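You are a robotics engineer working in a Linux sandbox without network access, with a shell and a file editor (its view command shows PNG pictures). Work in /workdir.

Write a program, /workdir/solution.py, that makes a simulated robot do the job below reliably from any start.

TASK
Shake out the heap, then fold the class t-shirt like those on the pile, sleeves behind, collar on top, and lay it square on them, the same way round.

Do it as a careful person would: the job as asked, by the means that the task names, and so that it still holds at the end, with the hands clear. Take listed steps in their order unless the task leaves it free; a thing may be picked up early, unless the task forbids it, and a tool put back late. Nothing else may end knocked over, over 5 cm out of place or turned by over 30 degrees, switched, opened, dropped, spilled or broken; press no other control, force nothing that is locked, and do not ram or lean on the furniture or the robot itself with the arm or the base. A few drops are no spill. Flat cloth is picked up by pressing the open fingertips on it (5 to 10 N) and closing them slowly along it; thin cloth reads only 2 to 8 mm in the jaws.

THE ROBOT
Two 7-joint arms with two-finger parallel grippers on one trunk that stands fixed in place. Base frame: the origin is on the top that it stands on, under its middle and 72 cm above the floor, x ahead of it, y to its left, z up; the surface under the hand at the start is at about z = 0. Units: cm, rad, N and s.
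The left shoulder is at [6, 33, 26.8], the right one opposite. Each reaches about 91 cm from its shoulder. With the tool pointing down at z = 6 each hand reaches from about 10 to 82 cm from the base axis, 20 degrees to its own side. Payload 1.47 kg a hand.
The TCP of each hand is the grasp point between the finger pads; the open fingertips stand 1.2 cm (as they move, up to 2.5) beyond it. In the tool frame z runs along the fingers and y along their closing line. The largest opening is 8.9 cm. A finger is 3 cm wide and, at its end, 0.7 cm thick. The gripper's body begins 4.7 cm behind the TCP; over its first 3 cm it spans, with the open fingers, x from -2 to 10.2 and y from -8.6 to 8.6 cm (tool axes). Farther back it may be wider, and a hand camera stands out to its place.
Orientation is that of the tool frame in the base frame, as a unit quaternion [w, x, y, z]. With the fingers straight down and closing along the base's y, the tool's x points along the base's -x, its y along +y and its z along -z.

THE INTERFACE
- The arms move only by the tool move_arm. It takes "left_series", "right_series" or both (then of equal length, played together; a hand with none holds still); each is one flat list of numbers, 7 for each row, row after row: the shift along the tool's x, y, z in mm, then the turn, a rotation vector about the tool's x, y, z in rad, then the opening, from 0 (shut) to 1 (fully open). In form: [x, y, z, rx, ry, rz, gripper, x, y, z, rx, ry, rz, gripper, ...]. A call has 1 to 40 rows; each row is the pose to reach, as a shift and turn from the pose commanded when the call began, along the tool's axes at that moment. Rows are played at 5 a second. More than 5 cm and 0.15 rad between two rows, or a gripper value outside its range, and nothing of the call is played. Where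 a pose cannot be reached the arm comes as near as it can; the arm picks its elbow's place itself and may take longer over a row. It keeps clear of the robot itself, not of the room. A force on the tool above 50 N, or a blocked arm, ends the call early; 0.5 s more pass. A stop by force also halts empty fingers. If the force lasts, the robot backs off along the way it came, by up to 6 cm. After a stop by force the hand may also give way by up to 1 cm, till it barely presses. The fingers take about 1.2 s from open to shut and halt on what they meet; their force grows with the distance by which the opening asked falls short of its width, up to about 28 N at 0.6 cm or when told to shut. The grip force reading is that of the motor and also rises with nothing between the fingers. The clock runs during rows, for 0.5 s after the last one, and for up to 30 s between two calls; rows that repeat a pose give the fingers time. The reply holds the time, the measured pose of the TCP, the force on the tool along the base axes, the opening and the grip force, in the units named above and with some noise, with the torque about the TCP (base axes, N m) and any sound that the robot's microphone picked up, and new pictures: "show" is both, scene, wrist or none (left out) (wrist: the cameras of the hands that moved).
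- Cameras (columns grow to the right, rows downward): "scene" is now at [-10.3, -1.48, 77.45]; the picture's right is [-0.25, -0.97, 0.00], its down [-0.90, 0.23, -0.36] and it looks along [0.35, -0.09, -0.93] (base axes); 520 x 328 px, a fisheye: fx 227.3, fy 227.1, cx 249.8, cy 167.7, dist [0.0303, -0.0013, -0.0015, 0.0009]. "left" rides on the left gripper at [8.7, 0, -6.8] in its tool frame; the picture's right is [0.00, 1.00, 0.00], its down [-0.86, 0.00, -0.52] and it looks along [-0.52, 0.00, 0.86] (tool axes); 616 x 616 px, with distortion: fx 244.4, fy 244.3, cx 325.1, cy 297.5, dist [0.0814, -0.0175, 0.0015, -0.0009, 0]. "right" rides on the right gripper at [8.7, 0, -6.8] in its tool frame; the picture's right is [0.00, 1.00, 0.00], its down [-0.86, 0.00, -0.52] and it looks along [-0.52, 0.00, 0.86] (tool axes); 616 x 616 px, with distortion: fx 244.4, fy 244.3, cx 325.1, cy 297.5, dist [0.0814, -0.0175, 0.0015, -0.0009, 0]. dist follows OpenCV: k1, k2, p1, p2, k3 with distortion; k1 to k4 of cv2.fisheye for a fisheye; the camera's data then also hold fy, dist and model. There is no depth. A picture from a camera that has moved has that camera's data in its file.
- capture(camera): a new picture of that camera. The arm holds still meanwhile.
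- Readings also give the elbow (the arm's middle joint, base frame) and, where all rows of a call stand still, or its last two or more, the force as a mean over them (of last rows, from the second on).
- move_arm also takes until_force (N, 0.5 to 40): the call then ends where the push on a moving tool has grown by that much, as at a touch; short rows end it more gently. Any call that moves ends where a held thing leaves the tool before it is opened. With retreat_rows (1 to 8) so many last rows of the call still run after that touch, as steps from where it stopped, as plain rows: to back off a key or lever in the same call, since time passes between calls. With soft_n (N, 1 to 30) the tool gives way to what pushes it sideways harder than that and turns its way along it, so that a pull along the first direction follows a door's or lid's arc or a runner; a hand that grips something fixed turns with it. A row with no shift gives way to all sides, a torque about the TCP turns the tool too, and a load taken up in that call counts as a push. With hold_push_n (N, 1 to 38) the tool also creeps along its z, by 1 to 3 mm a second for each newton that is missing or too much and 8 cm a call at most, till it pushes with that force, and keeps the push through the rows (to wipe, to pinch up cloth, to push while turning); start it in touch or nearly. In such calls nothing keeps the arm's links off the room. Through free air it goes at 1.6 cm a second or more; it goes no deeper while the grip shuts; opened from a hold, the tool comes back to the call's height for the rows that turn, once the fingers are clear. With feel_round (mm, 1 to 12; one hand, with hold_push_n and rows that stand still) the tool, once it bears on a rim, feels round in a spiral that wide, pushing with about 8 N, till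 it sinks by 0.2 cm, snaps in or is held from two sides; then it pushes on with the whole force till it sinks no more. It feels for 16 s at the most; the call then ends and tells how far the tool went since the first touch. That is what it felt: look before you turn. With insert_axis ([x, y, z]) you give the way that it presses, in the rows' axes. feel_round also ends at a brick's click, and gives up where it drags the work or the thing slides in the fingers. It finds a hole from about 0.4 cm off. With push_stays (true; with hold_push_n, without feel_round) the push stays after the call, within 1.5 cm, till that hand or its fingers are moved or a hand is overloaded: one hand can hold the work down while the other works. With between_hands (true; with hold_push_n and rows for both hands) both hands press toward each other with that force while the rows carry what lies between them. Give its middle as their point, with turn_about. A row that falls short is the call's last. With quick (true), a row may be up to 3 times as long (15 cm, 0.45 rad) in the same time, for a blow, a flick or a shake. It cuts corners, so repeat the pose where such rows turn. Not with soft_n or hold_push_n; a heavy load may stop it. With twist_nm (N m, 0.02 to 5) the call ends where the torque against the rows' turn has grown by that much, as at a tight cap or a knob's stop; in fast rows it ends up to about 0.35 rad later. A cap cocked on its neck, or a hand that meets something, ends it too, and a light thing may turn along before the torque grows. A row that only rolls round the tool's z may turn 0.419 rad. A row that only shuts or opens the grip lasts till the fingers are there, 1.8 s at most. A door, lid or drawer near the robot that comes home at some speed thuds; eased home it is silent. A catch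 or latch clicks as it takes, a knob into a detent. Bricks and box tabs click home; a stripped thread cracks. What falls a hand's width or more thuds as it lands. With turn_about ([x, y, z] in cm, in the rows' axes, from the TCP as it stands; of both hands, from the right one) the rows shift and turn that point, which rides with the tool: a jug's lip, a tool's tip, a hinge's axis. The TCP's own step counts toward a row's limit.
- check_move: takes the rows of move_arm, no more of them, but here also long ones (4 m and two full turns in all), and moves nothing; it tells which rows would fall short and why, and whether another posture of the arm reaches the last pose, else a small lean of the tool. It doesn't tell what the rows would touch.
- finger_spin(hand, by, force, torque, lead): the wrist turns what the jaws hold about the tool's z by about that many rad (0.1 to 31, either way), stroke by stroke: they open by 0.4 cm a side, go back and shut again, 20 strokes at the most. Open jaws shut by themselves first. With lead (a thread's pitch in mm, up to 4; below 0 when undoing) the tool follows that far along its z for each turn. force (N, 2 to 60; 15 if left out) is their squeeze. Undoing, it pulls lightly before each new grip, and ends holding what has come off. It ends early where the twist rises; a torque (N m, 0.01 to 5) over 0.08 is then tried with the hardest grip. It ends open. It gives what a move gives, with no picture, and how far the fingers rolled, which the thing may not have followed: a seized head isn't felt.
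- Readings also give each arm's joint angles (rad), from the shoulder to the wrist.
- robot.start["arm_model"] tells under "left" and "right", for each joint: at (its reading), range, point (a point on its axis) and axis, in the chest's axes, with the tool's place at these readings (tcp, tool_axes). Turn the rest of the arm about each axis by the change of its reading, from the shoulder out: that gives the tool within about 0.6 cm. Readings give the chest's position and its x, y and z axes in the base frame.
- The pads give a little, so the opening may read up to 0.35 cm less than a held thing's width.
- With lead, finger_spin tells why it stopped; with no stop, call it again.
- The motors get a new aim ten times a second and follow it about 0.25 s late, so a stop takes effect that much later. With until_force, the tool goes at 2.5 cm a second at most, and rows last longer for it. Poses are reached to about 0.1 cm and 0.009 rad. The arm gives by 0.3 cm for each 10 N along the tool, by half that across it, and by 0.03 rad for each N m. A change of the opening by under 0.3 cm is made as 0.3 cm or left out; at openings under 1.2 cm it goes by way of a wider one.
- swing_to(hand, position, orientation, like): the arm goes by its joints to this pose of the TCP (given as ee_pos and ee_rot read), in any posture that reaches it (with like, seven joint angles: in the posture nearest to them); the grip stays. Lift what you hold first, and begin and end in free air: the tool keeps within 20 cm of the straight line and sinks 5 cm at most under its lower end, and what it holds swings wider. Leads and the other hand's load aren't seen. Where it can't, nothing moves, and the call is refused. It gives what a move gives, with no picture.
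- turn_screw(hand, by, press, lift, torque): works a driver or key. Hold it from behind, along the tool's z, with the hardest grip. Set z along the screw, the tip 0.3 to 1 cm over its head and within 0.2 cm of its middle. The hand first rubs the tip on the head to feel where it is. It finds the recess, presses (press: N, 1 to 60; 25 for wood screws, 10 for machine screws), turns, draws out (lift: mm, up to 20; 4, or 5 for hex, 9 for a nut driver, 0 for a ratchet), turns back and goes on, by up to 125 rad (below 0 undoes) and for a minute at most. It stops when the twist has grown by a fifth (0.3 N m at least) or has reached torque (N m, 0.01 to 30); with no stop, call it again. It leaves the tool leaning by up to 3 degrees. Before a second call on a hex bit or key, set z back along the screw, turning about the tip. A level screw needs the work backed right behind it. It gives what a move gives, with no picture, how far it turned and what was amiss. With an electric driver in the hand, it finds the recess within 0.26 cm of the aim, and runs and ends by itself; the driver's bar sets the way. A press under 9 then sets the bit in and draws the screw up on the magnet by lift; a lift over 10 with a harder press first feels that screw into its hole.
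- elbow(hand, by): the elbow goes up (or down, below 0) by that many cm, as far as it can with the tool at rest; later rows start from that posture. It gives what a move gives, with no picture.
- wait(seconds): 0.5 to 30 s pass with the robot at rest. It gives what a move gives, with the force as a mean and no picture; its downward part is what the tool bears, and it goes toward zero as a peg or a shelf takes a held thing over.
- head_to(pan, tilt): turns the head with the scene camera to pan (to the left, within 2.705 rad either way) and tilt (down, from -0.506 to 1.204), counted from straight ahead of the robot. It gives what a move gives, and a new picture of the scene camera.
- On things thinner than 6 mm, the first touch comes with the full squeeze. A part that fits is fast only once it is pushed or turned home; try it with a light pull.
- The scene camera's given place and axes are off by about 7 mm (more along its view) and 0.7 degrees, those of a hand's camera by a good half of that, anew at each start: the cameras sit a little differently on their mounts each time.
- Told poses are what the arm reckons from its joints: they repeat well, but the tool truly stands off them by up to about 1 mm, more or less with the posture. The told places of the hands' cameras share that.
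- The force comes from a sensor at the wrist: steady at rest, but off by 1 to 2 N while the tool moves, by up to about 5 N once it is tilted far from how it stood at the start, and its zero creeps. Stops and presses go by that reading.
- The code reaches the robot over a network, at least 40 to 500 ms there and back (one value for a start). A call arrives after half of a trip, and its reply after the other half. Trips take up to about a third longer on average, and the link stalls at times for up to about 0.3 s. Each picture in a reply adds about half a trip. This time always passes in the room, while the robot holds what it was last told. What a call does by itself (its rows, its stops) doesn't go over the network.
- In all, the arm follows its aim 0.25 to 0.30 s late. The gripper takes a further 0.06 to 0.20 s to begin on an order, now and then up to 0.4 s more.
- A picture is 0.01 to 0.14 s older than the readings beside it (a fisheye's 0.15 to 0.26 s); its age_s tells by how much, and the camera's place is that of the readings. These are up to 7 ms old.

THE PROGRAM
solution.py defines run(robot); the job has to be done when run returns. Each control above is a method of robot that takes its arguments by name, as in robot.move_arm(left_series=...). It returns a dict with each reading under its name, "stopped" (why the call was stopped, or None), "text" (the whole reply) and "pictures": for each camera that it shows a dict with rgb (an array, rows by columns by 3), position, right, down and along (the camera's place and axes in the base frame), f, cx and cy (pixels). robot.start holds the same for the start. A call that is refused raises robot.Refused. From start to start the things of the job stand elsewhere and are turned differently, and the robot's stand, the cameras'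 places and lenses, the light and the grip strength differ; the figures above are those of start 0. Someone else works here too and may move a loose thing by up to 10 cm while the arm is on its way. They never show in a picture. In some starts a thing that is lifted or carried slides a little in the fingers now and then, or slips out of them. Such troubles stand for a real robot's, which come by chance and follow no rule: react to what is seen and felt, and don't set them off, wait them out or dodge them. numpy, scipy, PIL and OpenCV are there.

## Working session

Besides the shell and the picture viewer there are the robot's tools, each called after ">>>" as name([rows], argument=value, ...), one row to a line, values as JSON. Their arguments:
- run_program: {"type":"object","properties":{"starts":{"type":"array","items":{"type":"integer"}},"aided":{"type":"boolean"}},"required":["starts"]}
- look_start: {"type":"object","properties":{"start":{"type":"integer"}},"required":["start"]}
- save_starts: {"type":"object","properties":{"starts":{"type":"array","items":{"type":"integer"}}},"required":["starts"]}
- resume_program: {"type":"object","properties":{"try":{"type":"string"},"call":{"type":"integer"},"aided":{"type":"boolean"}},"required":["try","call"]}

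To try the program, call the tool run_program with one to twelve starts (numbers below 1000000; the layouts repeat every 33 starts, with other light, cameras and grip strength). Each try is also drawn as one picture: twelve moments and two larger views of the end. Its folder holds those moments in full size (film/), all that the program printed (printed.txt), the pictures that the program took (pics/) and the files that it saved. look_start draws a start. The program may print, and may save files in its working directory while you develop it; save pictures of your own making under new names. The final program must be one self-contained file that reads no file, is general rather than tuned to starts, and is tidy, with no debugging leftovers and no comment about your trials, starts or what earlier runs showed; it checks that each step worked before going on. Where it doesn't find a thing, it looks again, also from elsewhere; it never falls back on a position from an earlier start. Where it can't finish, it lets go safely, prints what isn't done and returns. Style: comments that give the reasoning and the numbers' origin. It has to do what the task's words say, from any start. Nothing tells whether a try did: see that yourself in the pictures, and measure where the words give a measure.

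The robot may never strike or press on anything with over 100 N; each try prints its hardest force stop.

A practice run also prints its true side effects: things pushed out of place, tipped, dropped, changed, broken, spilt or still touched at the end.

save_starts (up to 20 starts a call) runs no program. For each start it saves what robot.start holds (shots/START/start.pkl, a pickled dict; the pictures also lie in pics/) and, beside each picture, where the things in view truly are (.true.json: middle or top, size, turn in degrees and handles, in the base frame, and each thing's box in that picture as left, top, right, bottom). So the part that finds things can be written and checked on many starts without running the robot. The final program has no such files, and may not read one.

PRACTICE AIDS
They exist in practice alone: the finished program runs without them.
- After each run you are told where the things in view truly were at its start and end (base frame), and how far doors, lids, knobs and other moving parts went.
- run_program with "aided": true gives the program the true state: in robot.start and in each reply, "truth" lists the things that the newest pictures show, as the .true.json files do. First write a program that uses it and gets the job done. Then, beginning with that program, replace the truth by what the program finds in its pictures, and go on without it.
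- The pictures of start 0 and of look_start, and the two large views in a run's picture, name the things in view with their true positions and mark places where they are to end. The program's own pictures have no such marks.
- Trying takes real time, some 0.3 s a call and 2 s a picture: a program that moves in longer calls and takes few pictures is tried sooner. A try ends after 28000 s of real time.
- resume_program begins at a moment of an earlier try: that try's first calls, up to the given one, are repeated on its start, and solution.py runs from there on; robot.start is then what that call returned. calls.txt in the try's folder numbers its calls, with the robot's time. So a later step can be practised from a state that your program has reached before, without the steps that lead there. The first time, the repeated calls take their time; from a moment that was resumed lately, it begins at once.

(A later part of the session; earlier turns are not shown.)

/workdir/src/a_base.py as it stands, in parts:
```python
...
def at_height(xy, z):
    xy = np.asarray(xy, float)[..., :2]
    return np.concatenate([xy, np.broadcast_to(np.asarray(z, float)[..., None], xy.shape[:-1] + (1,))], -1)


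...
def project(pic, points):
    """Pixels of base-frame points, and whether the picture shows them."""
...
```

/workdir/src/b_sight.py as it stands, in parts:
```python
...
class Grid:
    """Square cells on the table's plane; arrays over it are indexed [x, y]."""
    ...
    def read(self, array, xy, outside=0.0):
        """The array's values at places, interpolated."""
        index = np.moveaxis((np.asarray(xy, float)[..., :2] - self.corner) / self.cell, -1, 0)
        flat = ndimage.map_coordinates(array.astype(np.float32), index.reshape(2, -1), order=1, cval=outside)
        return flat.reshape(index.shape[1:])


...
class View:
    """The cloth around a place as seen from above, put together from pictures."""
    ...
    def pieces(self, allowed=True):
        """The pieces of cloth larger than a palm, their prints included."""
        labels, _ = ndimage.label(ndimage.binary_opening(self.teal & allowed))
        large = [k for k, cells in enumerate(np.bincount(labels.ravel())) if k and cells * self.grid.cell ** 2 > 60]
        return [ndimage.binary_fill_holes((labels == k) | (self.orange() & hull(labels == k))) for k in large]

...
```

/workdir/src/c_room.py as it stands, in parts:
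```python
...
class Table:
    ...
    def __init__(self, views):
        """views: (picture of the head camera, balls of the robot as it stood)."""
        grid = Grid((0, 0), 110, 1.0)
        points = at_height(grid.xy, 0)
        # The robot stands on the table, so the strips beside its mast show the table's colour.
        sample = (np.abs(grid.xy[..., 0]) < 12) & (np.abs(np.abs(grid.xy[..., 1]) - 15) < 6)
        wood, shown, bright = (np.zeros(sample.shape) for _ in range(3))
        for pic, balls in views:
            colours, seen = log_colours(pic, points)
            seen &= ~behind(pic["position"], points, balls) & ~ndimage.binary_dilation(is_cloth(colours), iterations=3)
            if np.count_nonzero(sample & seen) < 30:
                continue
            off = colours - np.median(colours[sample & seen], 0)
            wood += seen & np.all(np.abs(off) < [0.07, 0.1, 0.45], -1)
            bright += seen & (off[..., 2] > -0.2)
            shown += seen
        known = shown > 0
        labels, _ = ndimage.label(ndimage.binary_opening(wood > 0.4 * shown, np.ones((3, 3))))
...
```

```bash
cd /workdir; for s in 1 3 4 5 6 8 9 10 12 13 15 14; do echo "== $s $(grep -v '^[0-9]' runs/009_start$s/log.txt | grep -v '^final\|^zone\|truth\|^None\|File\|Traceback\|~~\|^\[' | tr -s ' ' | cut -c1-100 | tr '\n' ';' | cut -c1-700)"; grep '^[0-9]' runs/009_start$s/log.txt | tail -1 | cut -c1-330; done
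cat > dev/vs.py <<'E'
import sys,glob,cv2,numpy as np
# vs.py run size starts... : one row of top views for each start
run=sys.argv[1]; H=int(sys.argv[2]); rows=[]; N=1560//H
for s in sys.argv[3:]:
    s,*sl=s.split(':'); fs=sorted(glob.glob(f'runs/{run}_start{s}/v[0-9]*.png'))
    if sl: fs=fs[slice(*[int(x) if x else None for x in (sl+[''])[:2]])]
    for f in fs:
        im=cv2.resize(cv2.imread(f),(H,H),interpolation=cv2.INTER_AREA); cv2.putText(im,s+' '+f.split('/')[-1][4:-4],(2,11),0,.42,(255,255,255),1); rows.append(im)
rows+=[rows[0]*0]*(-len(rows)%N)
cv2.imwrite('v/a.jpg',np.vstack([np.hstack(rows[i:i+N]) for i in range(0,len(rows),N)]),[cv2.IMWRITE_JPEG_QUALITY,90])
E
python3 dev/vs.py 009 194 10 12 13 15 9
```

```text
== 1 pile -26.7,-17.9 -48.2 21.4,17.7,4.8 variant 2 [{'name': 'folded class t-shirt', 'centre': [-26.5, -; room spread 0.7; try: f(robot); ~^^^^^^^; view, hem = j.open_out(heap); if not len(near) or not self.take_corners(tip, farthest(near, view.points.mean(0))):; self.pinch({h: way[0] for h, way in option.items()}); self.travel(**{h: q.but(p=q.p + 0.3 * UP, opening=span) for h, q in poses.items()}); try: _travel(self, height, **goals); raise Setback(self.now["stopped"] or "a hand fell short of where it was sent");<run_path>.Setback: stopped in row 13 (right hand): the arm was blocked (forearm on something outsid;;
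37 [701 t=88.9] travel<_travelled L 24.1,12.5,4.3 w2.96 F0 q0.3,-0.3,0.7,2.9,0.4,0.5,1.2 R 38.2,-18.4,4.4 w2.96 F0 q-1.2,1.5,1.6,2.5,-1.5,1.5,-1.2 stopped in row 13 (right hand): the arm was blocked (forearm on something outside); the commanded pose is now the measured one 
== 3 pile -20.1,-16.3 -68.2 22.0,18.0,4.6 variant 3 [{'name': 'folded class t-shirt', 'centre': [-20.0, -; try: f(robot); ~^^^^^^^; view, hem = j.open_out(heap); self.take_corner([self.draw_out(hand)]); view = self.look(frame.place(patch(-12, 10, 9)), whole=False); raise Setback("the shirt is not where it was expected");<run_path>.Setback: the shirt is not where it was expected;;
23 [295 t=60.1] travel<_travelled L 19.7,4.3,26.0 w2.99 F0 q0.4,-0.7,0.6,2.4,0.4,1.3,0.8 R 49.4,-11.3,15.0 w0.36 F0 q0.6,0.1,-0.2,2.1,0.0,0.9,-2.2  
== 4 pile -17.9,-13.6 -25.2 21.3,17.7,6.6 variant 2 [{'name': 'folded class t-shirt', 'centre': [-18.1, -; room spread -0.5; try: f(robot); ~^^^^^^^; view, hem = j.open_out(heap); if not len(near) or not self.take_corners(tip, farthest(near, view.points.mean(0))):; self.pinch({h: way[0] for h, way in option.items()}); self.check_grips(); raise Setback(f"the cloth is not in the {' and '.join(sorted(lost))} hand");<run_path>.Setback: the cloth is not in the right hand;;
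38 [629 t=101.5] pinch<take_corners L 34.6,-3.6,2.7 w0.33 F8 q0.3,0.4,0.6,2.3,-0.4,0.6,2.9 R 3.9,13.3,3.0 w0.0 F7 q1.0,0.4,0.6,2.3,-0.4,0.6,0.9  
== 5 pile -20.5,-14.0 -71.6 21.7,17.8,4.9 variant 3 [{'name': 'folded class t-shirt', 'centre': [-19.8, -; room draw_out 1.7; try: f(robot); ~^^^^^^^; view, hem = j.open_out(heap); self.take_corner([self.draw_out(hand)]); view = self.look(frame.place(patch(-12, 10, 9)), whole=False); raise Setback("the shirt is not where it was expected");<run_path>.Setback: the shirt is not where it was expected;;
23 [287 t=57.8] travel<_travelled L 19.5,4.6,25.9 w2.96 F-0 q0.1,-0.8,0.8,2.4,0.5,1.4,0.6 R 50.9,-8.2,15.1 w0.36 F0 q-1.6,-0.5,2.0,2.0,0.5,1.0,-0.2  
== 6 pile -24.6,-9.8 -29.7 21.6,17.7,5.5 variant 0 [{'name': 'folded class t-shirt', 'centre': [-23.8, -1; room spread -2.0; room spread -4.4; try: f(robot); ~^^^^^^^; view, hem = j.open_out(heap); held = self.spread(); raise Setback("there is no room to lift the shirt with both hands");<run_path>.Setback: there is no room to lift the shirt with both hands;;
38 [587 t=96.9] pinch<take_corners L 19.3,-15.8,2.7 w0.33 F6 q0.5,0.6,0.8,2.1,-0.7,0.7,1.0 R 49.7,1.3,3.4 w0.36 F6 q0.5,0.6,0.2,1.9,-0.2,0.7,-0.8  
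== 8 pile -22.3,-9.6 -11.9 21.6,17.8,5.9 variant 0 [{'name': 'folded class t-shirt', 'centre': [-22.9, -1; try: f(robot); ~^^^^^^^; view, hem = j.open_out(heap); view = self.look(points, level=2.0); pic = self.photograph(hand, pose); self.travel(**{hand: pose}); try: _travel(self, height, **goals); raise Setback(self.now["stopped"] or "a hand fell short of where it was sent");<run_path>.Setback: a hand fell short of where it was sent;;
16 [82 t=40.8] travel<_travelled L 29.6,37.7,46.2 w2.99 F-0 q-0.3,-0.7,0.0,1.9,0.0,1.9,-0.0 R 7.1,10.4,26.9 w2.95 F-0 q-0.2,-1.1,1.2,2.0,0.9,1.7,0.8  right hand out of reach, approached as far as the arm can: row 15 (row 15: the arm would meet the robot's body; short by 3.1 cm and 0.0 rad)
== 9 pile -20.2,-7.4 -39.6 21.2,18.2,5.6 variant 1 [{'name': 'folded class t-shirt', 'centre': [-19.4, -7; room spread 0.1; try: f(robot); ~^^^^^^^; view, hem = j.open_out(heap); raise Setback("the hem does not come out straight");<run_path>.Setback: the hem does not come out straight;;
66 [1023 t=174.9] pinch<take_corners L 21.4,-6.4,2.7 w0.24 F6 q0.4,0.3,0.7,2.4,-0.4,0.5,0.8 R 56.5,-4.1,3.0 w0.84 F6 q0.7,0.6,-0.2,1.8,0.2,0.7,-1.8  
== 10 pile -23.9,-3.3 -64.7 21.6,17.8,4.8 variant 0 [{'name': 'folded class t-shirt', 'centre': [-23.6, -3; room lay_by_hem -1.1;laid 15.6,-0.3 0.6 width 30.9 top 19.8 span -17.9,16.8 area 637.625; room fold_over 1.4;packet 22.6,21.4; try: f(robot); ~^^^^^^^; carry(j, Frame(edge.place([a0, 0]), edge.angle), top - a0); self.travel(**{hand: pose}); try: _travel(self, height, **goals); raise Setback(self.now["stopped"] or "a hand fell short of where it was sent");<run_path>.Setback: a hand fell short of where it was sent;;
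86 [1446 t=246.2] travel<_travelled L 29.5,37.6,46.0 w2.95 F0 q0.7,-0.8,-0.4,1.9,-0.3,2.0,0.5 R -26.3,3.5,20.5 w3.05 F0 q2.9,0.1,-0.6,2.0,0.1,1.0,-1.4  right hand out of reach, approached as far as the arm can: row 1 (row 1: the arm would meet the robot's body; short by 1.2 cm and 0.035 rad)
== 12  room measure_pile 1.9;pile -18.8,-10.7 -14.0 21.8,18.1,5.2 variant 0 [{'name': 'folded class t-shirt', 'centre': [-19.3, -; room draw_out 1.8; room take_corner 1.9;laid 17.2,-0.5 -2.4 width 32.4 top 22.1 span -20.7,18.3 area 750.6875;packet 24.2,22.1; room carry 1.7;
76 [1125 t=199.9] travel<_travelled L 29.5,37.9,45.9 w3.04 F0 q0.5,-0.7,-0.3,1.9,-0.2,1.9,0.3 R -18.8,-7.8,29.0 w3.01 F0 q0.2,0.6,2.4,2.2,-0.4,1.4,-1.9  
== 13 pile -21.5,-9.5 -32.5 21.8,18.1,5.7 variant 1 [{'name': 'folded class t-shirt', 'centre': [-21.3, -1;laid 17.3,-0.3 -1.7 width 32.4 top 21.3 span -22.6,18.1 area 750.3125; try: f(robot); ~^^^^^^^; else: sleeves(view); corners(); b = width / 2 - INSET; fold_over(j, edge.place([2, s * b]), edge.place([2, s * (2 * W - b)]), acros; j.pinch({h: way[0]}, span); j.move(**{h: way[1:]}, step=3); j.let_go(h); self.check_grips(); raise Setback(f"the cloth is not in the {' and '.join(sorted(lost))} hand");<run_path>.Setback: the cloth is not in the right hand;;
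72 [1138 t=189.9] pinch<fold_over L 29.7,37.6,46.0 w2.94 F0 q-1.7,1.1,2.6,1.9,-0.6,2.2,1.0 R 18.7,15.3,2.5 w0.0 F6 q2.1,0.6,-0.8,2.1,0.7,0.7,-0.9  
== 15 pile -15.9,-10.0 -50.2 21.7,17.9,5.0 variant 1 [{'name': 'folded class t-shirt', 'centre': [-16.7, -; room lay_by_hem 1.8;laid 15.5,-1.1 -0.7 width 30.8 top 21.9 span -18.0,16.8 area 678.6875; room fold_over 1.1;packet 23.9,20.7;
88 [1548 t=238.8] travel<_travelled L 29.5,37.6,46.2 w3.04 F-0 q0.4,-0.7,-0.3,1.9,-0.2,1.9,0.3 R -23.6,-21.9,29.1 w3.0 F-0 q1.9,-0.7,0.7,2.3,0.4,1.4,-0.0  
== 14 pile 30.6,-9.1 -135.0 21.0,17.5,5.1 variant 0 [{'name': 'folded class t-shirt', 'centre': [29.7, -9.; try: f(robot); ~^^^^^^^; view, hem = j.open_out(heap); self.take_corner([self.draw_out(hand)]); self.move(**{hand: poses}); raise Setback(self.now["stopped"]);<run_path>.Setback: stopped in row 11 (right hand): the arm was blocked (upper arm on something outs;;
18 [260 t=55.0] move<draw_out L 29.6,37.7,46.0 w2.96 F-0 q0.1,-0.7,-0.1,1.9,-0.1,1.9,0.1 R -9.5,-12.6,27.7 w0.41 F-0 q0.3,-1.7,0.6,2.4,0.9,2.3,0.3 stopped in row 11 (right hand): the arm was blocked (upper arm on something outside); the commanded pose is now the measured one 
```

View /workdir/v/a.jpg

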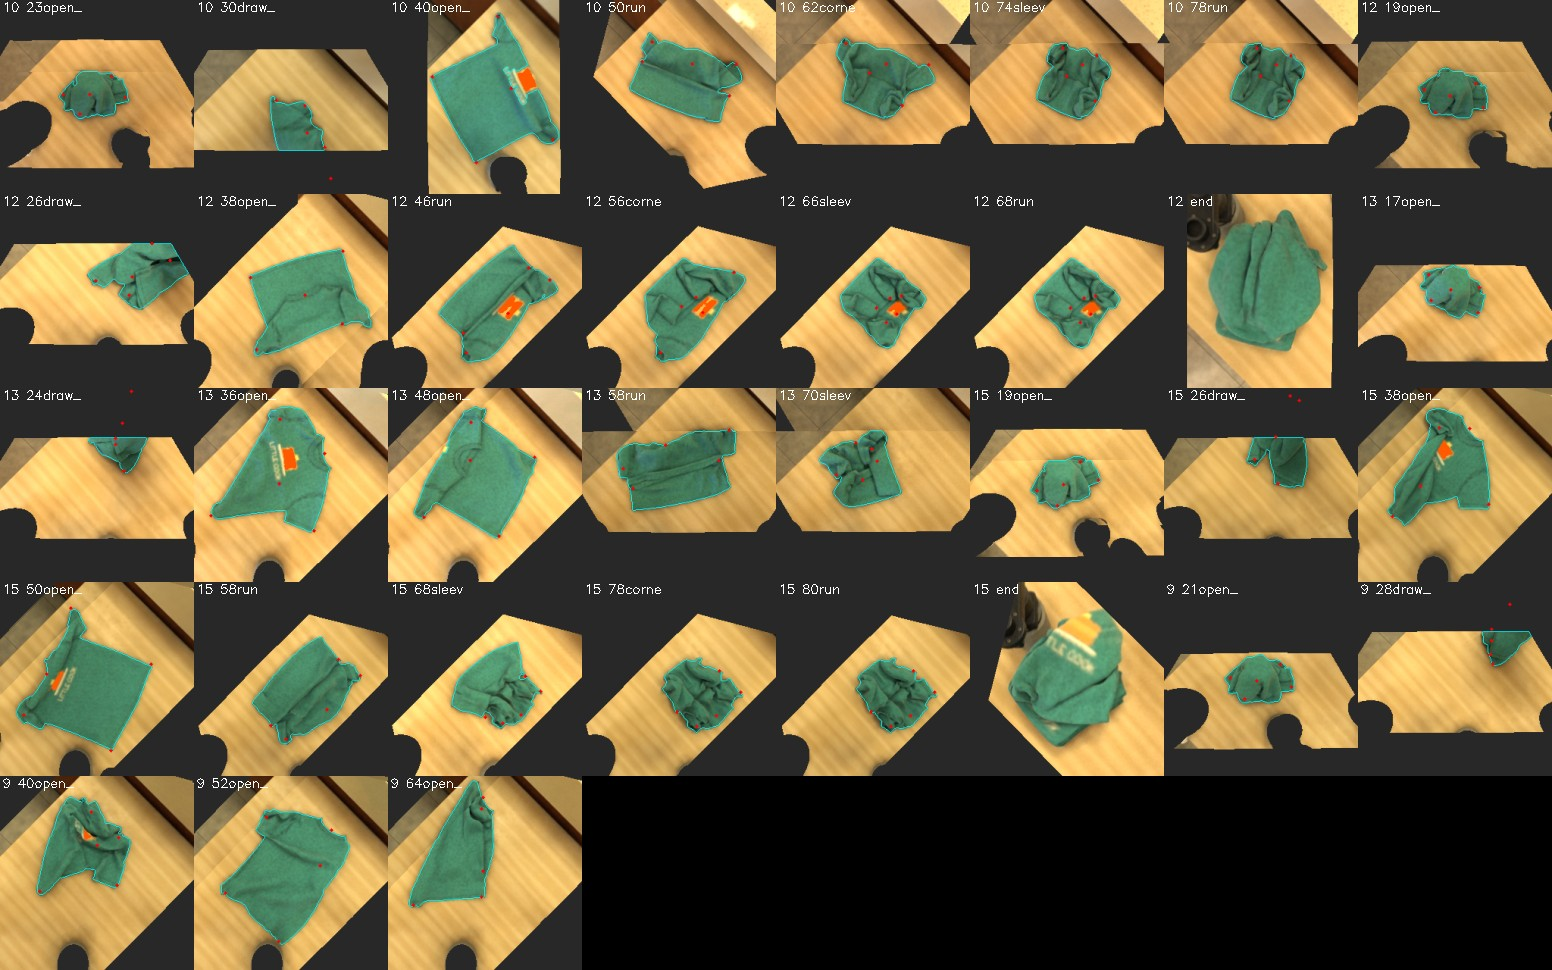

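```bash
cd /workdir; python3 - <<'E'
import cv2,glob,numpy as np
exec(''.join(open(f).read() for f in sorted(glob.glob('src/[ab]_*.py'))))
import json
def load(path):
    p=json.load(open(path[:-4]+'.json')); p['rgb']=cv2.imread(path)[...,::-1].copy()
    for k in ('position','right','down','along'): p[k]=np.array(p[k])
    return p
open('dev/top.py','w').write('''import sys,glob,json,cv2,numpy as np
exec(''.join(open(f).read() for f in sorted(glob.glob('src/[ab]_*.py'))))
def load(path):
    p=json.load(open(path[:-4]+'.json')); p['rgb']=cv2.imread(path)[...,::-1].copy()
    for k in ('position','right','down','along'): p[k]=np.array(p[k])
    return p
def top(path,half=24,H=390,z=.5):
    p=load(path); v=View([(p,())],p['position'][:2],z,half=45,cell=.5); ps=v.pieces()
    c=min((v.grid.xy[m].mean(0) for m in ps),key=lambda c:np.linalg.norm(c-p['position'][:2])) if ps else p['position'][:2]
    g=Grid(c,half,2*half/H); px,seen=project(p,at_height(g.xy,z)); px[~seen]=-5
    im=cv2.remap(p['rgb'],px[...,0].astype('f4'),px[...,1].astype('f4'),cv2.INTER_CUBIC)[:H,:H][::-1,::-1,::-1]
    im=np.clip((im/255.)**.8*290,0,255).astype('u1').copy(); cv2.putText(im,path.split('start')[1].replace('/pics/',' ')[:-4],(2,12),0,.45,(255,255,255),1); return im
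if __name__=='__main__':
    half=float(sys.argv[1]); H=int(sys.argv[2]); N=1560//H; ims=[top(f,half,H) for f in sys.argv[3:]]; ims+=[ims[0]*0]*(-len(ims)%N)
    cv2.imwrite('v/a.jpg',np.vstack([np.hstack(ims[i:i+N]) for i in range(0,len(ims),N)]),[cv2.IMWRITE_JPEG_QUALITY,90])
''')
E
ls runs/009_start13/pics/*.png | tr '\n' ' ' | sed 's#runs/009_start13/pics/##g'; echo;  ls runs/009_start12/pics/*.png | tr '\n' ' ' | sed 's#runs/009_start12/pics/##g'; echo; grep '^[0-9]' runs/009_start1/log.txt | sed 's/<_travelled//; s/ F-*[0-9]*//g' | cut -c1-150; sed -n 10,20p runs/009_start14/log.txt | sed 's/<_travelled//; s/ F-*[0-9]*//g' | cut -c1-150
```

```text
000_left.png 000_right.png 000_scene.png 005_scene.png 006_scene.png 007_scene.png 009_left.png 011_left.png 014_right.png 016_right.png 017_scene.png 019_left.png 030_left.png 044_left.png 046_left.png 060_left.png 063_left.png 073_right.png 075_right.png 088_right.png 091_right.png 
000_left.png 000_right.png 000_scene.png 005_scene.png 006_scene.png 007_scene.png 009_left.png 011_left.png 014_right.png 016_right.png 017_scene.png 019_right.png 022_right.png 032_left.png 046_right.png 048_right.png 060_left.png 072_left.png 085_left.png 087_left.png 091_scene.png 093_scene.png 094_right.png 094_scene.png 097_right.png 
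1 [4 t=3.6] survey<run L 29.5,37.8,46.0 w2.96 q0.1,-0.7,-0.2,1.9,-0.1,1.9,0.2 R 29.5,-37.8,46.0 w3.04 q-0.2,-0.7,-0.0,1.9,-0.0,1.9,0.0  
2 [5 t=4.5] survey<run L 29.6,37.8,46.0 w2.96 q0.1,-0.7,-0.2,1.9,-0.1,1.9,0.2 R 29.5,-37.8,46.1 w3.04 q-0.2,-0.7,-0.0,1.9,-0.0,1.9,0.0  
3 [6 t=5.4] survey<run L 29.6,37.8,46.0 w2.96 q0.1,-0.7,-0.2,1.9,-0.1,1.9,0.2 R 29.5,-37.8,46.1 w3.04 q-0.2,-0.7,-0.0,1.9,-0.0,1.9,0.0  
4 [13 t=7.6] look_round<survey L 29.6,37.8,46.0 w2.96 q0.1,-0.7,-0.2,1.9,-0.1,1.9,0.2 R 29.5,-37.8,46.1 w3.04 q-0.2,-0.7,-0.0,1.9,-0.0,1.9,0.0  
5 [20 t=10.2] look_round<survey L 29.6,37.8,46.0 w2.96 q0.1,-0.7,-0.2,1.9,-0.1,1.9,0.2 R 29.5,-37.8,46.1 w3.04 q-0.2,-0.7,-0.0,1.9,-0.0,1.9,0.0  
6 [26 t=12.7] look_round<survey L 29.6,37.8,46.0 w2.96 q0.1,-0.7,-0.2,1.9,-0.1,1.9,0.2 R 29.5,-37.8,46.1 w3.04 q-0.2,-0.7,-0.0,1.9,-0.0,1.9,0.0  
7 [31 t=16.5] travel L 17.1,0.2,28.9 w2.96 q0.4,-0.6,0.6,2.3,0.3,1.4,0.9 R 29.5,-37.8,46.1 w3.04 q-0.2,-0.7,-0.0,1.9,-0.0,1.9,0.0  
9 [34 t=17.8] travel L 17.3,9.2,29.0 w2.96 q0.5,-0.9,0.4,2.5,0.3,1.5,0.8 R 29.5,-37.8,46.1 w3.04 q-0.2,-0.7,-0.0,1.9,-0.0,1.9,0.0  
11 [46 t=24.9] travel L 29.5,37.6,46.1 w2.96 q0.2,-0.7,-0.2,1.9,-0.1,1.9,0.2 R -29.5,-13.4,29.1 w3.04 q0.3,-1.8,0.6,2.0,1.4,2.5,1.5  
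13 [50 t=26.2] travel L 29.5,37.6,46.1 w2.96 q0.2,-0.7,-0.2,1.9,-0.1,1.9,0.2 R -29.5,-4.4,28.9 w3.04 q0.2,-1.7,0.7,1.8,1.5,2.4,1.5  
15 [71 t=36.2] run<run L 29.5,37.6,46.1 w2.96 q0.2,-0.7,-0.2,1.9,-0.1,1.9,0.2 R -29.5,-4.4,28.9 w3.04 q0.2,-1.7,0.7,1.8,1.5,2.4,1.5  
16 [75 t=39.7] travel L 29.5,37.6,46.1 w2.96 q0.2,-0.7,-0.2,1.9,-0.1,1.9,0.2 R 10.2,0.1,26.1 w3.04 q-0.0,-1.2,0.9,2.3,0.9,1.7,0.6  
18 [98 t=43.5] travel L 29.5,37.6,46.1 w2.96 q0.2,-0.7,-0.2,1.9,-0.1,1.9,0.2 R 19.6,9.7,3.4 w4.03 q-0.7,-0.7,1.9,2.2,1.0,0.9,0.5  
19 [134 t=46.5] pinch<take_corner L 29.5,37.6,46.1 w2.96 q0.2,-0.7,-0.2,1.9,-0.1,1.9,0.2 R 19.6,9.8,3.6 w0.61 q-0.7,-0.7,1.9,2.3,1.0,0.9,0.5  
20 [192 t=51.0] travel L 29.5,37.6,46.1 w2.96 q0.2,-0.7,-0.2,1.9,-0.1,1.9,0.2 R 21.2,5.5,51.8 w0.45 q-0.5,-0.0,1.7,1.2,0.0,2.0,-0.6  
21 [225 t=53.0] shake<draw_out L 29.5,37.6,46.2 w2.96 q0.2,-0.7,-0.2,1.9,-0.1,1.9,0.2 R 21.2,5.5,51.8 w0.4 q-0.3,0.1,1.6,1.2,-0.1,2.0,-0.5  
22 [262 t=56.2] move<draw_out L 29.5,37.6,46.2 w2.96 q0.2,-0.7,-0.2,1.9,-0.1,1.9,0.2 R 46.8,-13.4,14.9 w0.4 q-0.9,0.9,1.6,2.2,-0.9,1.3,-0.6  
23 [297 t=59.0] travel L 18.7,4.7,26.1 w2.96 q0.5,-0.7,0.5,2.5,0.3,1.3,0.8 R 46.9,-13.5,14.9 w0.35 q-1.0,0.9,1.6,2.2,-0.9,1.3,-0.6  
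25 [328 t=61.4] travel L 34.7,0.2,3.2 w2.96 q0.2,0.3,0.6,2.4,-0.4,0.5,2.1 R 46.9,-13.5,14.9 w0.35 q-1.0,0.9,1.6,2.2,-0.9,1.3,-0.6  
26 [375 t=64.6] pinch<take_corner L 35.0,0.1,2.9 w0.45 q0.2,0.3,0.6,2.4,-0.4,0.5,2.1 R 46.9,-13.5,14.9 w0.35 q-1.0,0.9,1.6,2.2,-0.9,1.3,-0.6  
27 [441 t=68.2] move<spread L 14.3,-12.7,42.6 w0.4 q0.3,0.0,1.1,1.4,-0.0,1.7,2.4 R 29.4,-22.4,42.9 w0.35 q-1.5,0.9,2.6,2.0,-0.4,1.9,0.1  
28 [512 t=71.4] move<spread L 9.8,-9.6,43.0 w0.4 q0.3,-0.2,1.0,1.6,0.2,1.7,2.3 R 34.1,-25.3,43.0 w0.4 q-1.5,0.9,2.5,1.9,-0.5,2.0,-0.0 stopped in row 2
29 [529 t=72.3] move<spread L 10.9,-10.4,42.9 w0.4 q0.3,-0.2,1.0,1.6,0.2,1.7,2.3 R 32.8,-24.7,43.0 w0.35 q-1.5,0.9,2.5,1.9,-0.5,2.0,-0.0  
30 [593 t=75.2] shake<spread L 10.9,-10.4,42.9 w0.35 q0.3,-0.2,1.0,1.6,0.2,1.7,2.3 R 32.8,-24.6,43.0 w0.35 q-1.5,0.9,2.5,1.9,-0.5,2.0,0.0  
31 [656 t=78.0] move<spread L 23.4,8.9,8.0 w0.35 q0.3,-0.4,0.7,2.8,0.4,0.6,1.7 R 45.3,-5.1,8.0 w0.35 q-0.6,0.7,1.3,2.1,-0.9,1.0,0.2  
32 [673 t=79.6] move<let_go L 23.4,8.9,16.9 w2.96 q0.4,-0.6,0.6,2.7,0.4,1.0,1.6 R 45.4,-5.2,17.1 w2.96 q-0.7,0.6,1.5,2.0,-0.7,1.2,0.1  
33 [678 t=82.6] travel L 25.0,-11.7,36.0 w2.96 q0.3,0.1,0.9,1.6,-0.0,1.5,2.0 R 29.4,-37.7,46.0 w2.96 q-2.1,0.9,2.6,1.9,-0.4,2.1,0.7  
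35 [683 t=84.6] travel L 39.6,-2.9,25.9 w2.96 q0.1,0.1,0.7,1.9,-0.0,1.2,1.6 R 29.4,-37.6,46.0 w2.96 q-2.1,0.9,2.6,1.9,-0.4,2.1,0.7  
37 [701 t=88.9] travel L 24.1,12.5,4.3 w2.96 q0.3,-0.3,0.7,2.9,0.4,0.5,1.2 R 38.2,-18.4,4.4 w2.96 q-1.2,1.5,1.6,2.5,-1.5,1.5,-1.2 stopped in row 13 (r
final 1 -38.6,3.4 2.9 2.3
final -1 -16.6,1.5 162.1 2.1
zone [-30.   4.] spread -39.2,3.3 2.9 1 draw [('-29.3,10.1', '9.3'), ('-29.3,-10.1', '-9.3')]
11 [53 t=31.9] run<run L 29.6,37.7,46.0 w2.96 q0.1,-0.7,-0.1,1.9,-0.1,1.9,0.1 R 29.7,-0.7,29.1 w2.96 q0.1,-0.4,0.7,2.1,0.2,1.3,0.7  
12 [56 t=35.0] travel L 29.6,37.7,46.0 w2.96 q0.1,-0.7,-0.1,1.9,-0.1,1.9,0.1 R 40.2,-48.4,26.1 w2.96 q-0.3,-0.3,-0.1,2.3,-0.0,1.2,-0.4  
   truth look own [[48.0, -42.0, 0.1], [42.6, -46.9, 0.1], [32.1, -41.9, 0.1], [50.9, -50.0, 0.1]] neck [33.8, -50.1, 0.5] open 0.21 top 11.1
14 [67 t=37.5] travel L 29.6,37.7,46.0 w2.96 q0.1,-0.7,-0.1,1.9,-0.1,1.9,0.1 R 33.3,-44.5,3.1 w4.0 q-0.1,-0.1,-0.4,2.9,-0.1,0.4,-1.7  
15 [115 t=41.1] pinch<take_corner L 29.6,37.7,46.0 w2.96 q0.1,-0.7,-0.1,1.9,-0.1,1.9,0.1 R 33.4,-44.6,2.9 w0.44 q-0.1,-0.1,-0.4,2.9,-0.1,0.4,-1.7  
16 [206 t=49.3] travel L 29.6,37.7,46.0 w2.96 q0.1,-0.7,-0.1,1.9,-0.1,1.9,0.1 R -31.2,-10.1,52.4 w0.41 q0.1,-0.9,0.7,0.9,1.4,2.6,1.3  
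17 [232 t=51.5] shake<draw_out L 29.6,37.7,46.0 w2.96 q0.1,-0.7,-0.1,1.9,-0.1,1.9,0.1 R -31.1,-10.2,52.4 w0.41 q0.0,-1.0,0.7,0.9,1.5,2.6,1.3  
18 [260 t=55.0] move<draw_out L 29.6,37.7,46.0 w2.96 q0.1,-0.7,-0.1,1.9,-0.1,1.9,0.1 R -9.5,-12.6,27.7 w0.41 q0.3,-1.7,0.6,2.4,0.9,2.3,0.3 stopped in 
```

```bash
cd /workdir; P=runs/009_start; python3 dev/top.py 27 390 ${P}13/pics/04{4,6}_left.png ${P}13/pics/060_left.png ${P}13/pics/07{3,5}_right.png ${P}13/pics/088_right.png ${P}12/pics/046_right.png ${P}12/pics/0{60,72,85}_left.png; grep truth ${P}13/log.txt | cut -c1-200;  grep truth ${P}12/log.txt | cut -c1-200; grep -h swing runs/00[245]*/log.txt | cut -c1-200 | head -5
```

```text
   truth look own [[26.2, 16.2, 0.1], [29.6, 9.7, 0.1], [22.1, 0.8, 0.1], [34.7, 16.9, 0.1]] neck [30.5, 0.3, 0.5] open 0.21 top 11.1
   truth look own [[35.1, -1.3, 5.5], [26.4, -4.1, 2.2], [37.2, -1.3, 0.1], [52.7, -6.6, 5.1]] neck [42.2, -3.4, 0.1] open 0.22 top 13.6
   truth look own [[29.5, -3.0, 0.6], [19.0, 19.5, 0.6], [14.0, -14.6, 0.7], [50.8, -3.3, 0.1]] neck [39.6, -18.0, 0.2] open 0.67 top 4.6
   truth look own [[38.2, -23.3, 0.2], [12.2, -11.5, 0.2], [18.6, 13.1, 1.0], [49.8, -2.3, 0.7]] neck [37.3, -2.1, 0.6] open 0.67 top 4.4
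   truth look own [[32.7, -11.8, 2.3], [23.4, 16.4, 2.3], [30.0, 19.7, 0.1], [42.7, -15.3, 2.5]] neck [37.6, 5.8, 0.2] open 0.5 top 5.0
   truth look own [[32.5, 0.0, 0.8], [26.1, 4.7, 3.5], [27.9, 13.4, 0.1], [36.5, 1.7, 3.2]] neck [38.5, 6.9, 0.2] open 0.28 top 5.4
   truth look own [[11.7, 15.9, 0.1], [17.2, 11.1, 0.1], [13.4, 0.1, 0.1], [19.4, 19.6, 0.1]] neck [21.3, 2.6, 0.5] open 0.21 top 11.1
   truth look own [[24.1, -7.6, 3.9], [18.2, -6.6, 0.2], [22.9, 4.4, 0.1], [29.7, -20.1, 6.8]] neck [35.0, -14.1, 0.2] open 0.32 top 13.6
   truth look own [[43.3, -18.3, 0.2], [34.5, 12.0, 1.1], [10.9, 10.2, 0.2], [19.3, -18.1, 2.6]] neck [28.7, -5.8, 0.6] open 0.58 top 3.9
   truth look own [[40.1, -8.5, 2.3], [18.6, 13.1, 2.4], [12.3, 12.0, 0.1], [36.1, -15.3, 0.2]] neck [25.2, -1.6, 0.7] open 0.49 top 4.1
   truth look own [[30.4, 0.4, 1.2], [27.4, 5.2, 0.9], [12.3, 12.0, 0.1], [38.8, -12.1, 0.1]] neck [25.5, -1.8, 0.7] open 0.43 top 4.1
   truth look own [[30.2, 0.3, 1.1], [27.0, 4.8, 0.9], [22.3, 1.6, 2.3], [30.9, -3.5, 4.1]] neck [25.0, -2.0, 0.3] open 0.3 top 6.1
   truth look own [[30.2, 0.3, 1.1], [27.0, 4.8, 0.9], [22.3, 1.6, 2.3], [30.9, -3.5, 4.1]] neck [25.0, -2.0, 0.3] open 0.3 top 6.1Traceback (most recent call last):
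  File "/workdir/dev/top.py", line 14, in <module>
    half=float(sys.argv[1]); H=int(sys.argv[2]); N=1560//H; ims=[top(f,half,H) for f in sys.argv[3:]]; ims+=[ims[0]*0]*(-len(ims)%N)
                                                                 ~~~^^^^^^^^^^
  File "/workdir/dev/top.py", line 8, in top
    p=load(path); v=View([(p,())],p['position'][:2],z,half=45,cell=.5); ps=v.pieces()
                    ~~~~^^^^^^^^^^^^^^^^^^^^^^^^^^^^^^^^^^^^^^^^^^^^^^
  File "<string>", line 224, in __init__
NameError: name 'is_cloth' is not defined
grep: runs/00[245]*/log.txt: No such file or directory
```

View /workdir/v/a.jpg

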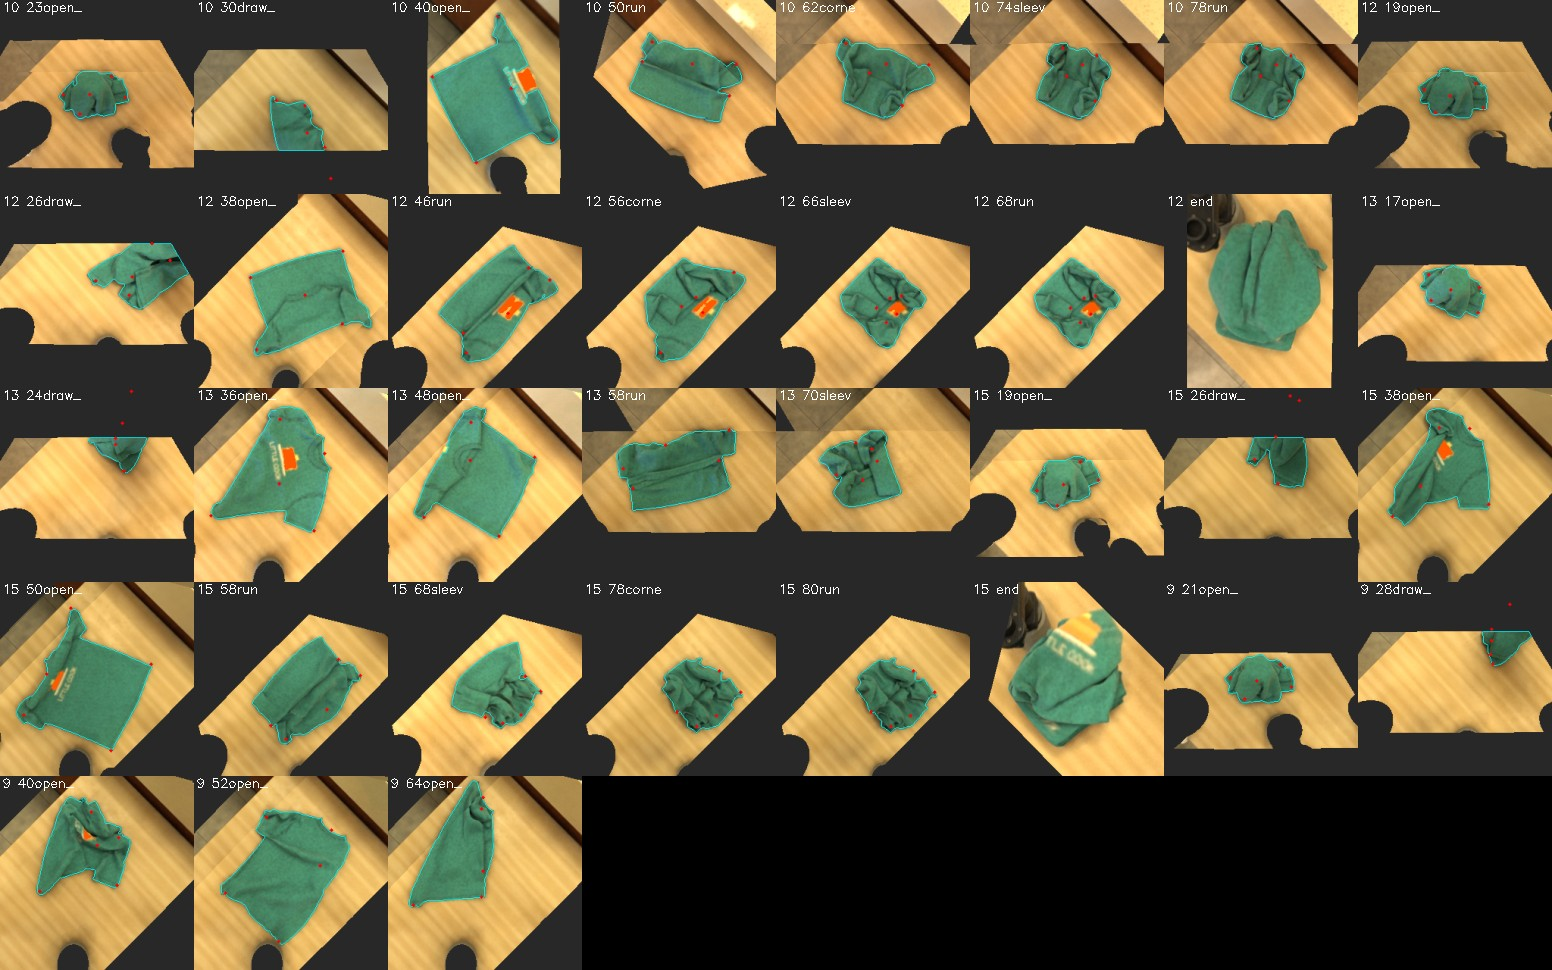

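```bash
cd /workdir; sed -i 's/\[ab\]_/[abc]_/' dev/top.py; P=runs/009_start; python3 dev/top.py 27 390 ${P}13/pics/044_left.png ${P}13/pics/060_left.png ${P}13/pics/073_right.png ${P}13/pics/088_right.png ${P}12/pics/046_right.png ${P}12/pics/0{60,72,85}_left.png; grep -h swing runs/00[245]*/calls.txt | head; grep -h -B1 swing runs/00[245]*/printed.txt | cut -c1-200 | head -8
```

```text
2 5.0 s swing_to
3 8.5 s swing_to
2 7.9 s swing_to
3 11.4 s swing_to
[   2.1 t=1.6] head l [35.1, 30.16, 36.0] w8.87 F[0.0, -0.1, 0.1] q[1.431, -1.033, -0.689, 2.154, -0.604, 1.847, -2.293] r [39.02, -3.0, 31.33] w8.87 F[0.0, 0.1, 0.0] q[0.649, -0.115, 0.082, 1.922, 0.
[   4.3 t=5.0] swing l [41.02, 22.2, 39.98] w8.87 F[1.1, -0.5, 1.0] q[0.389, -1.037, -0.426, 2.864, 1.559, 0.667, -2.025] r [39.02, -2.99, 31.33] w8.87 F[0.0, 0.0, 0.0] q[0.649, -0.115, 0.082, 1.922, 
[   6.5 t=8.5] swing l [41.01, 22.18, 39.99] w8.87 F[1.4, -0.4, 0.9] q[0.389, -1.038, -0.424, 2.864, 1.559, 0.667, -2.025] r [32.59, 9.47, 20.03] w8.87 F[0.2, 0.1, 0.2] q[0.969, 0.131, 0.045, 1.965, -
--
[   2.1 t=1.6] head l [42.64, 37.46, 29.38] w8.88 F[0.0, 0.0, 0.0] q[-0.724, -0.433, 0.501, 2.215, 0.209, 1.318, 2.826] r [46.27, -1.49, 33.23] w8.88 F[0.1, 0.0, -0.3] q[0.438, 0.115, 0.243, 1.607, -0
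[   7.3 t=7.9] swing l [40.96, 22.22, 39.99] w8.88 F[-0.2, -0.2, -0.4] q[0.052, -0.942, -0.222, 2.868, 1.653, 0.953, -2.018] r [46.27, -1.47, 33.23] w8.88 F[0.1, 0.1, 0.1] q[0.44, 0.115, 0.243, 1.607,
[  11.0 t=11.4] swing l [40.96, 22.22, 40.0] w8.88 F[-0.4, -0.1, -0.2] q[0.051, -0.942, -0.22, 2.868, 1.653, 0.953, -2.016] r [27.18, 5.35, 20.0] w8.88 F[0.5, 0.3, 0.4] q[0.901, -0.072, 0.162, 2.204, 
```

View /workdir/v/a.jpg

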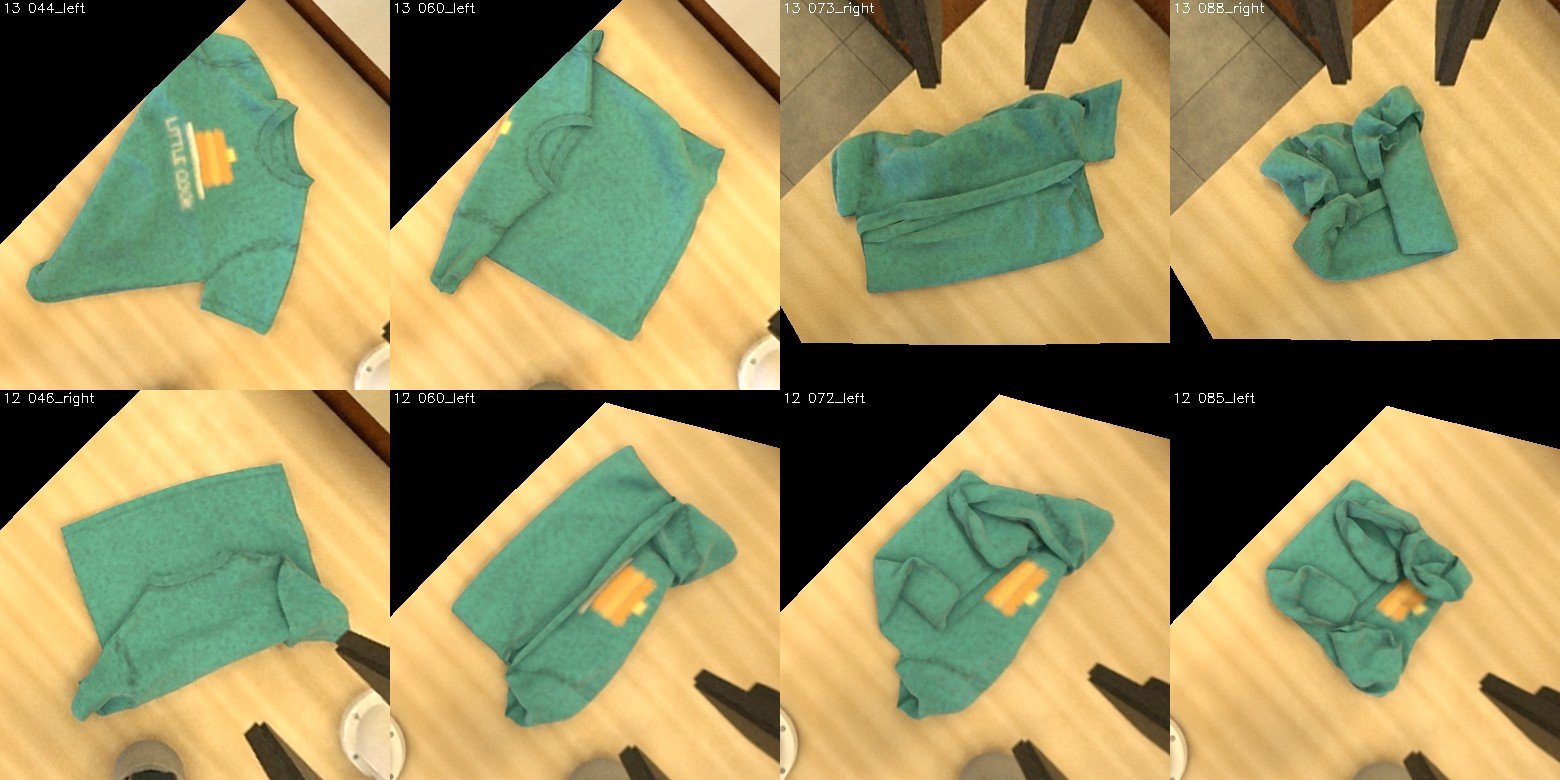

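```bash
cd /workdir; python3 - <<'E'
import cv2,glob,numpy as np
rows=[]
for s in (12,15,10):
    fs=sorted(glob.glob(f'runs/009_start{s}/pics/*_scene.png'))[-3:]; r=[]
    for f in fs:
        im=cv2.imread(f); c=np.log(im.astype('f4')+3); m=(c[...,2]-c[...,1]<-.25).astype('u1'); n,l,st,ce=cv2.connectedComponentsWithStats(m); k=1+st[1:,4].argmax(); x,y=ce[k].astype(int)
        r.append(cv2.resize(np.pad(im,((80,80),(80,80),(0,0)))[y:y+160,x:x+160],(320,320),interpolation=cv2.INTER_CUBIC))
    r.append(cv2.resize(cv2.imread(sorted(glob.glob(f'runs/009_start{s}/pics/*_right.png'))[-1])[:400,110:510],(320,320))); rows.append(np.hstack(r))
cv2.imwrite('v/a.jpg',np.vstack(rows[:2]))
E
grep -A9 packet runs/009_start12/log.txt | cut -c1-200| sed 's/L .* R /R /'; tail -1 runs/009_start12/log.txt | cut -c1-900
```

```text
packet 24.2,22.1
   room carry 1.7
69 [988 t=173.2] travel<_travelled R 36.8,9.1,3.0 w3.01 F1 q-1.8,-0.5,2.7,2.0,0.4,0.7,1.5  
70 [1033 t=180.5] pinch<carry R 36.8,9.2,2.9 w0.81 F6 q-1.8,-0.5,2.7,2.0,0.4,0.7,1.5  
71 [1048 t=183.1] move<carry R 22.9,-3.4,37.9 w0.4 F-0 q-1.5,0.5,2.7,2.0,-0.2,1.6,2.1  
72 [1072 t=188.8] travel<_travelled R -8.2,-13.4,35.4 w0.37 F-0 q0.5,1.3,2.6,2.2,-0.6,2.0,-1.3  
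73 [1084 t=191.6] carry<run R -8.2,-13.4,35.3 w0.37 F-0 q0.5,1.3,2.5,2.2,-0.6,2.0,-1.3  
74 [1108 t=195.1] move<carry R -27.8,-8.6,9.3 w0.4 F8 q1.0,0.6,1.5,2.4,-0.8,0.9,-1.3  
75 [1122 t=197.7] move<let_go R -27.8,-8.5,18.1 w3.01 F0 q0.9,0.7,1.8,2.3,-0.7,1.2,-1.4  
76 [1125 t=199.9] travel<_travelled R -18.8,-7.8,29.0 w3.01 F0 q0.2,0.6,2.4,2.2,-0.4,1.4,-1.9  
[{'name': 'teal class t-shirt', 'centre': [-14.9, -11.4, 7.1], 'corners': [[-16.0, 0.1, 7.2], [-28.1, -7.5, 8.1], [-21.1, -22.5, 6.1], [-1.7, -16.5, 5.2]], 'top_z': 11.1, 'own_corners': [[-13.5, -14.8, 7.7], [-15.3, -8.8, 6.8], [-13.5, -4.6, 7.3], [-10.6, -19.9, 0.5]], 'lies_open': 0.32, 'neck': [-3.7, -10.8, 2.5]}, {'name': 'folded class t-shirt', 'centre': [-19.3, -10.6, 5.2], 'size': [18.9, 22.9, 2.1], 'yaw': -105.0, 'tilt': 0, 'foot_top_z': [4.2, 6.2]}, {'name': 'folded class t-shirt', 'centre': [-19.6, -10.9, 3.1], 'size': [18.9, 22.9, 2.1], 'yaw': -104.0, 'tilt': 0, 'foot_top_z': [1.8, 4.3]}]
```

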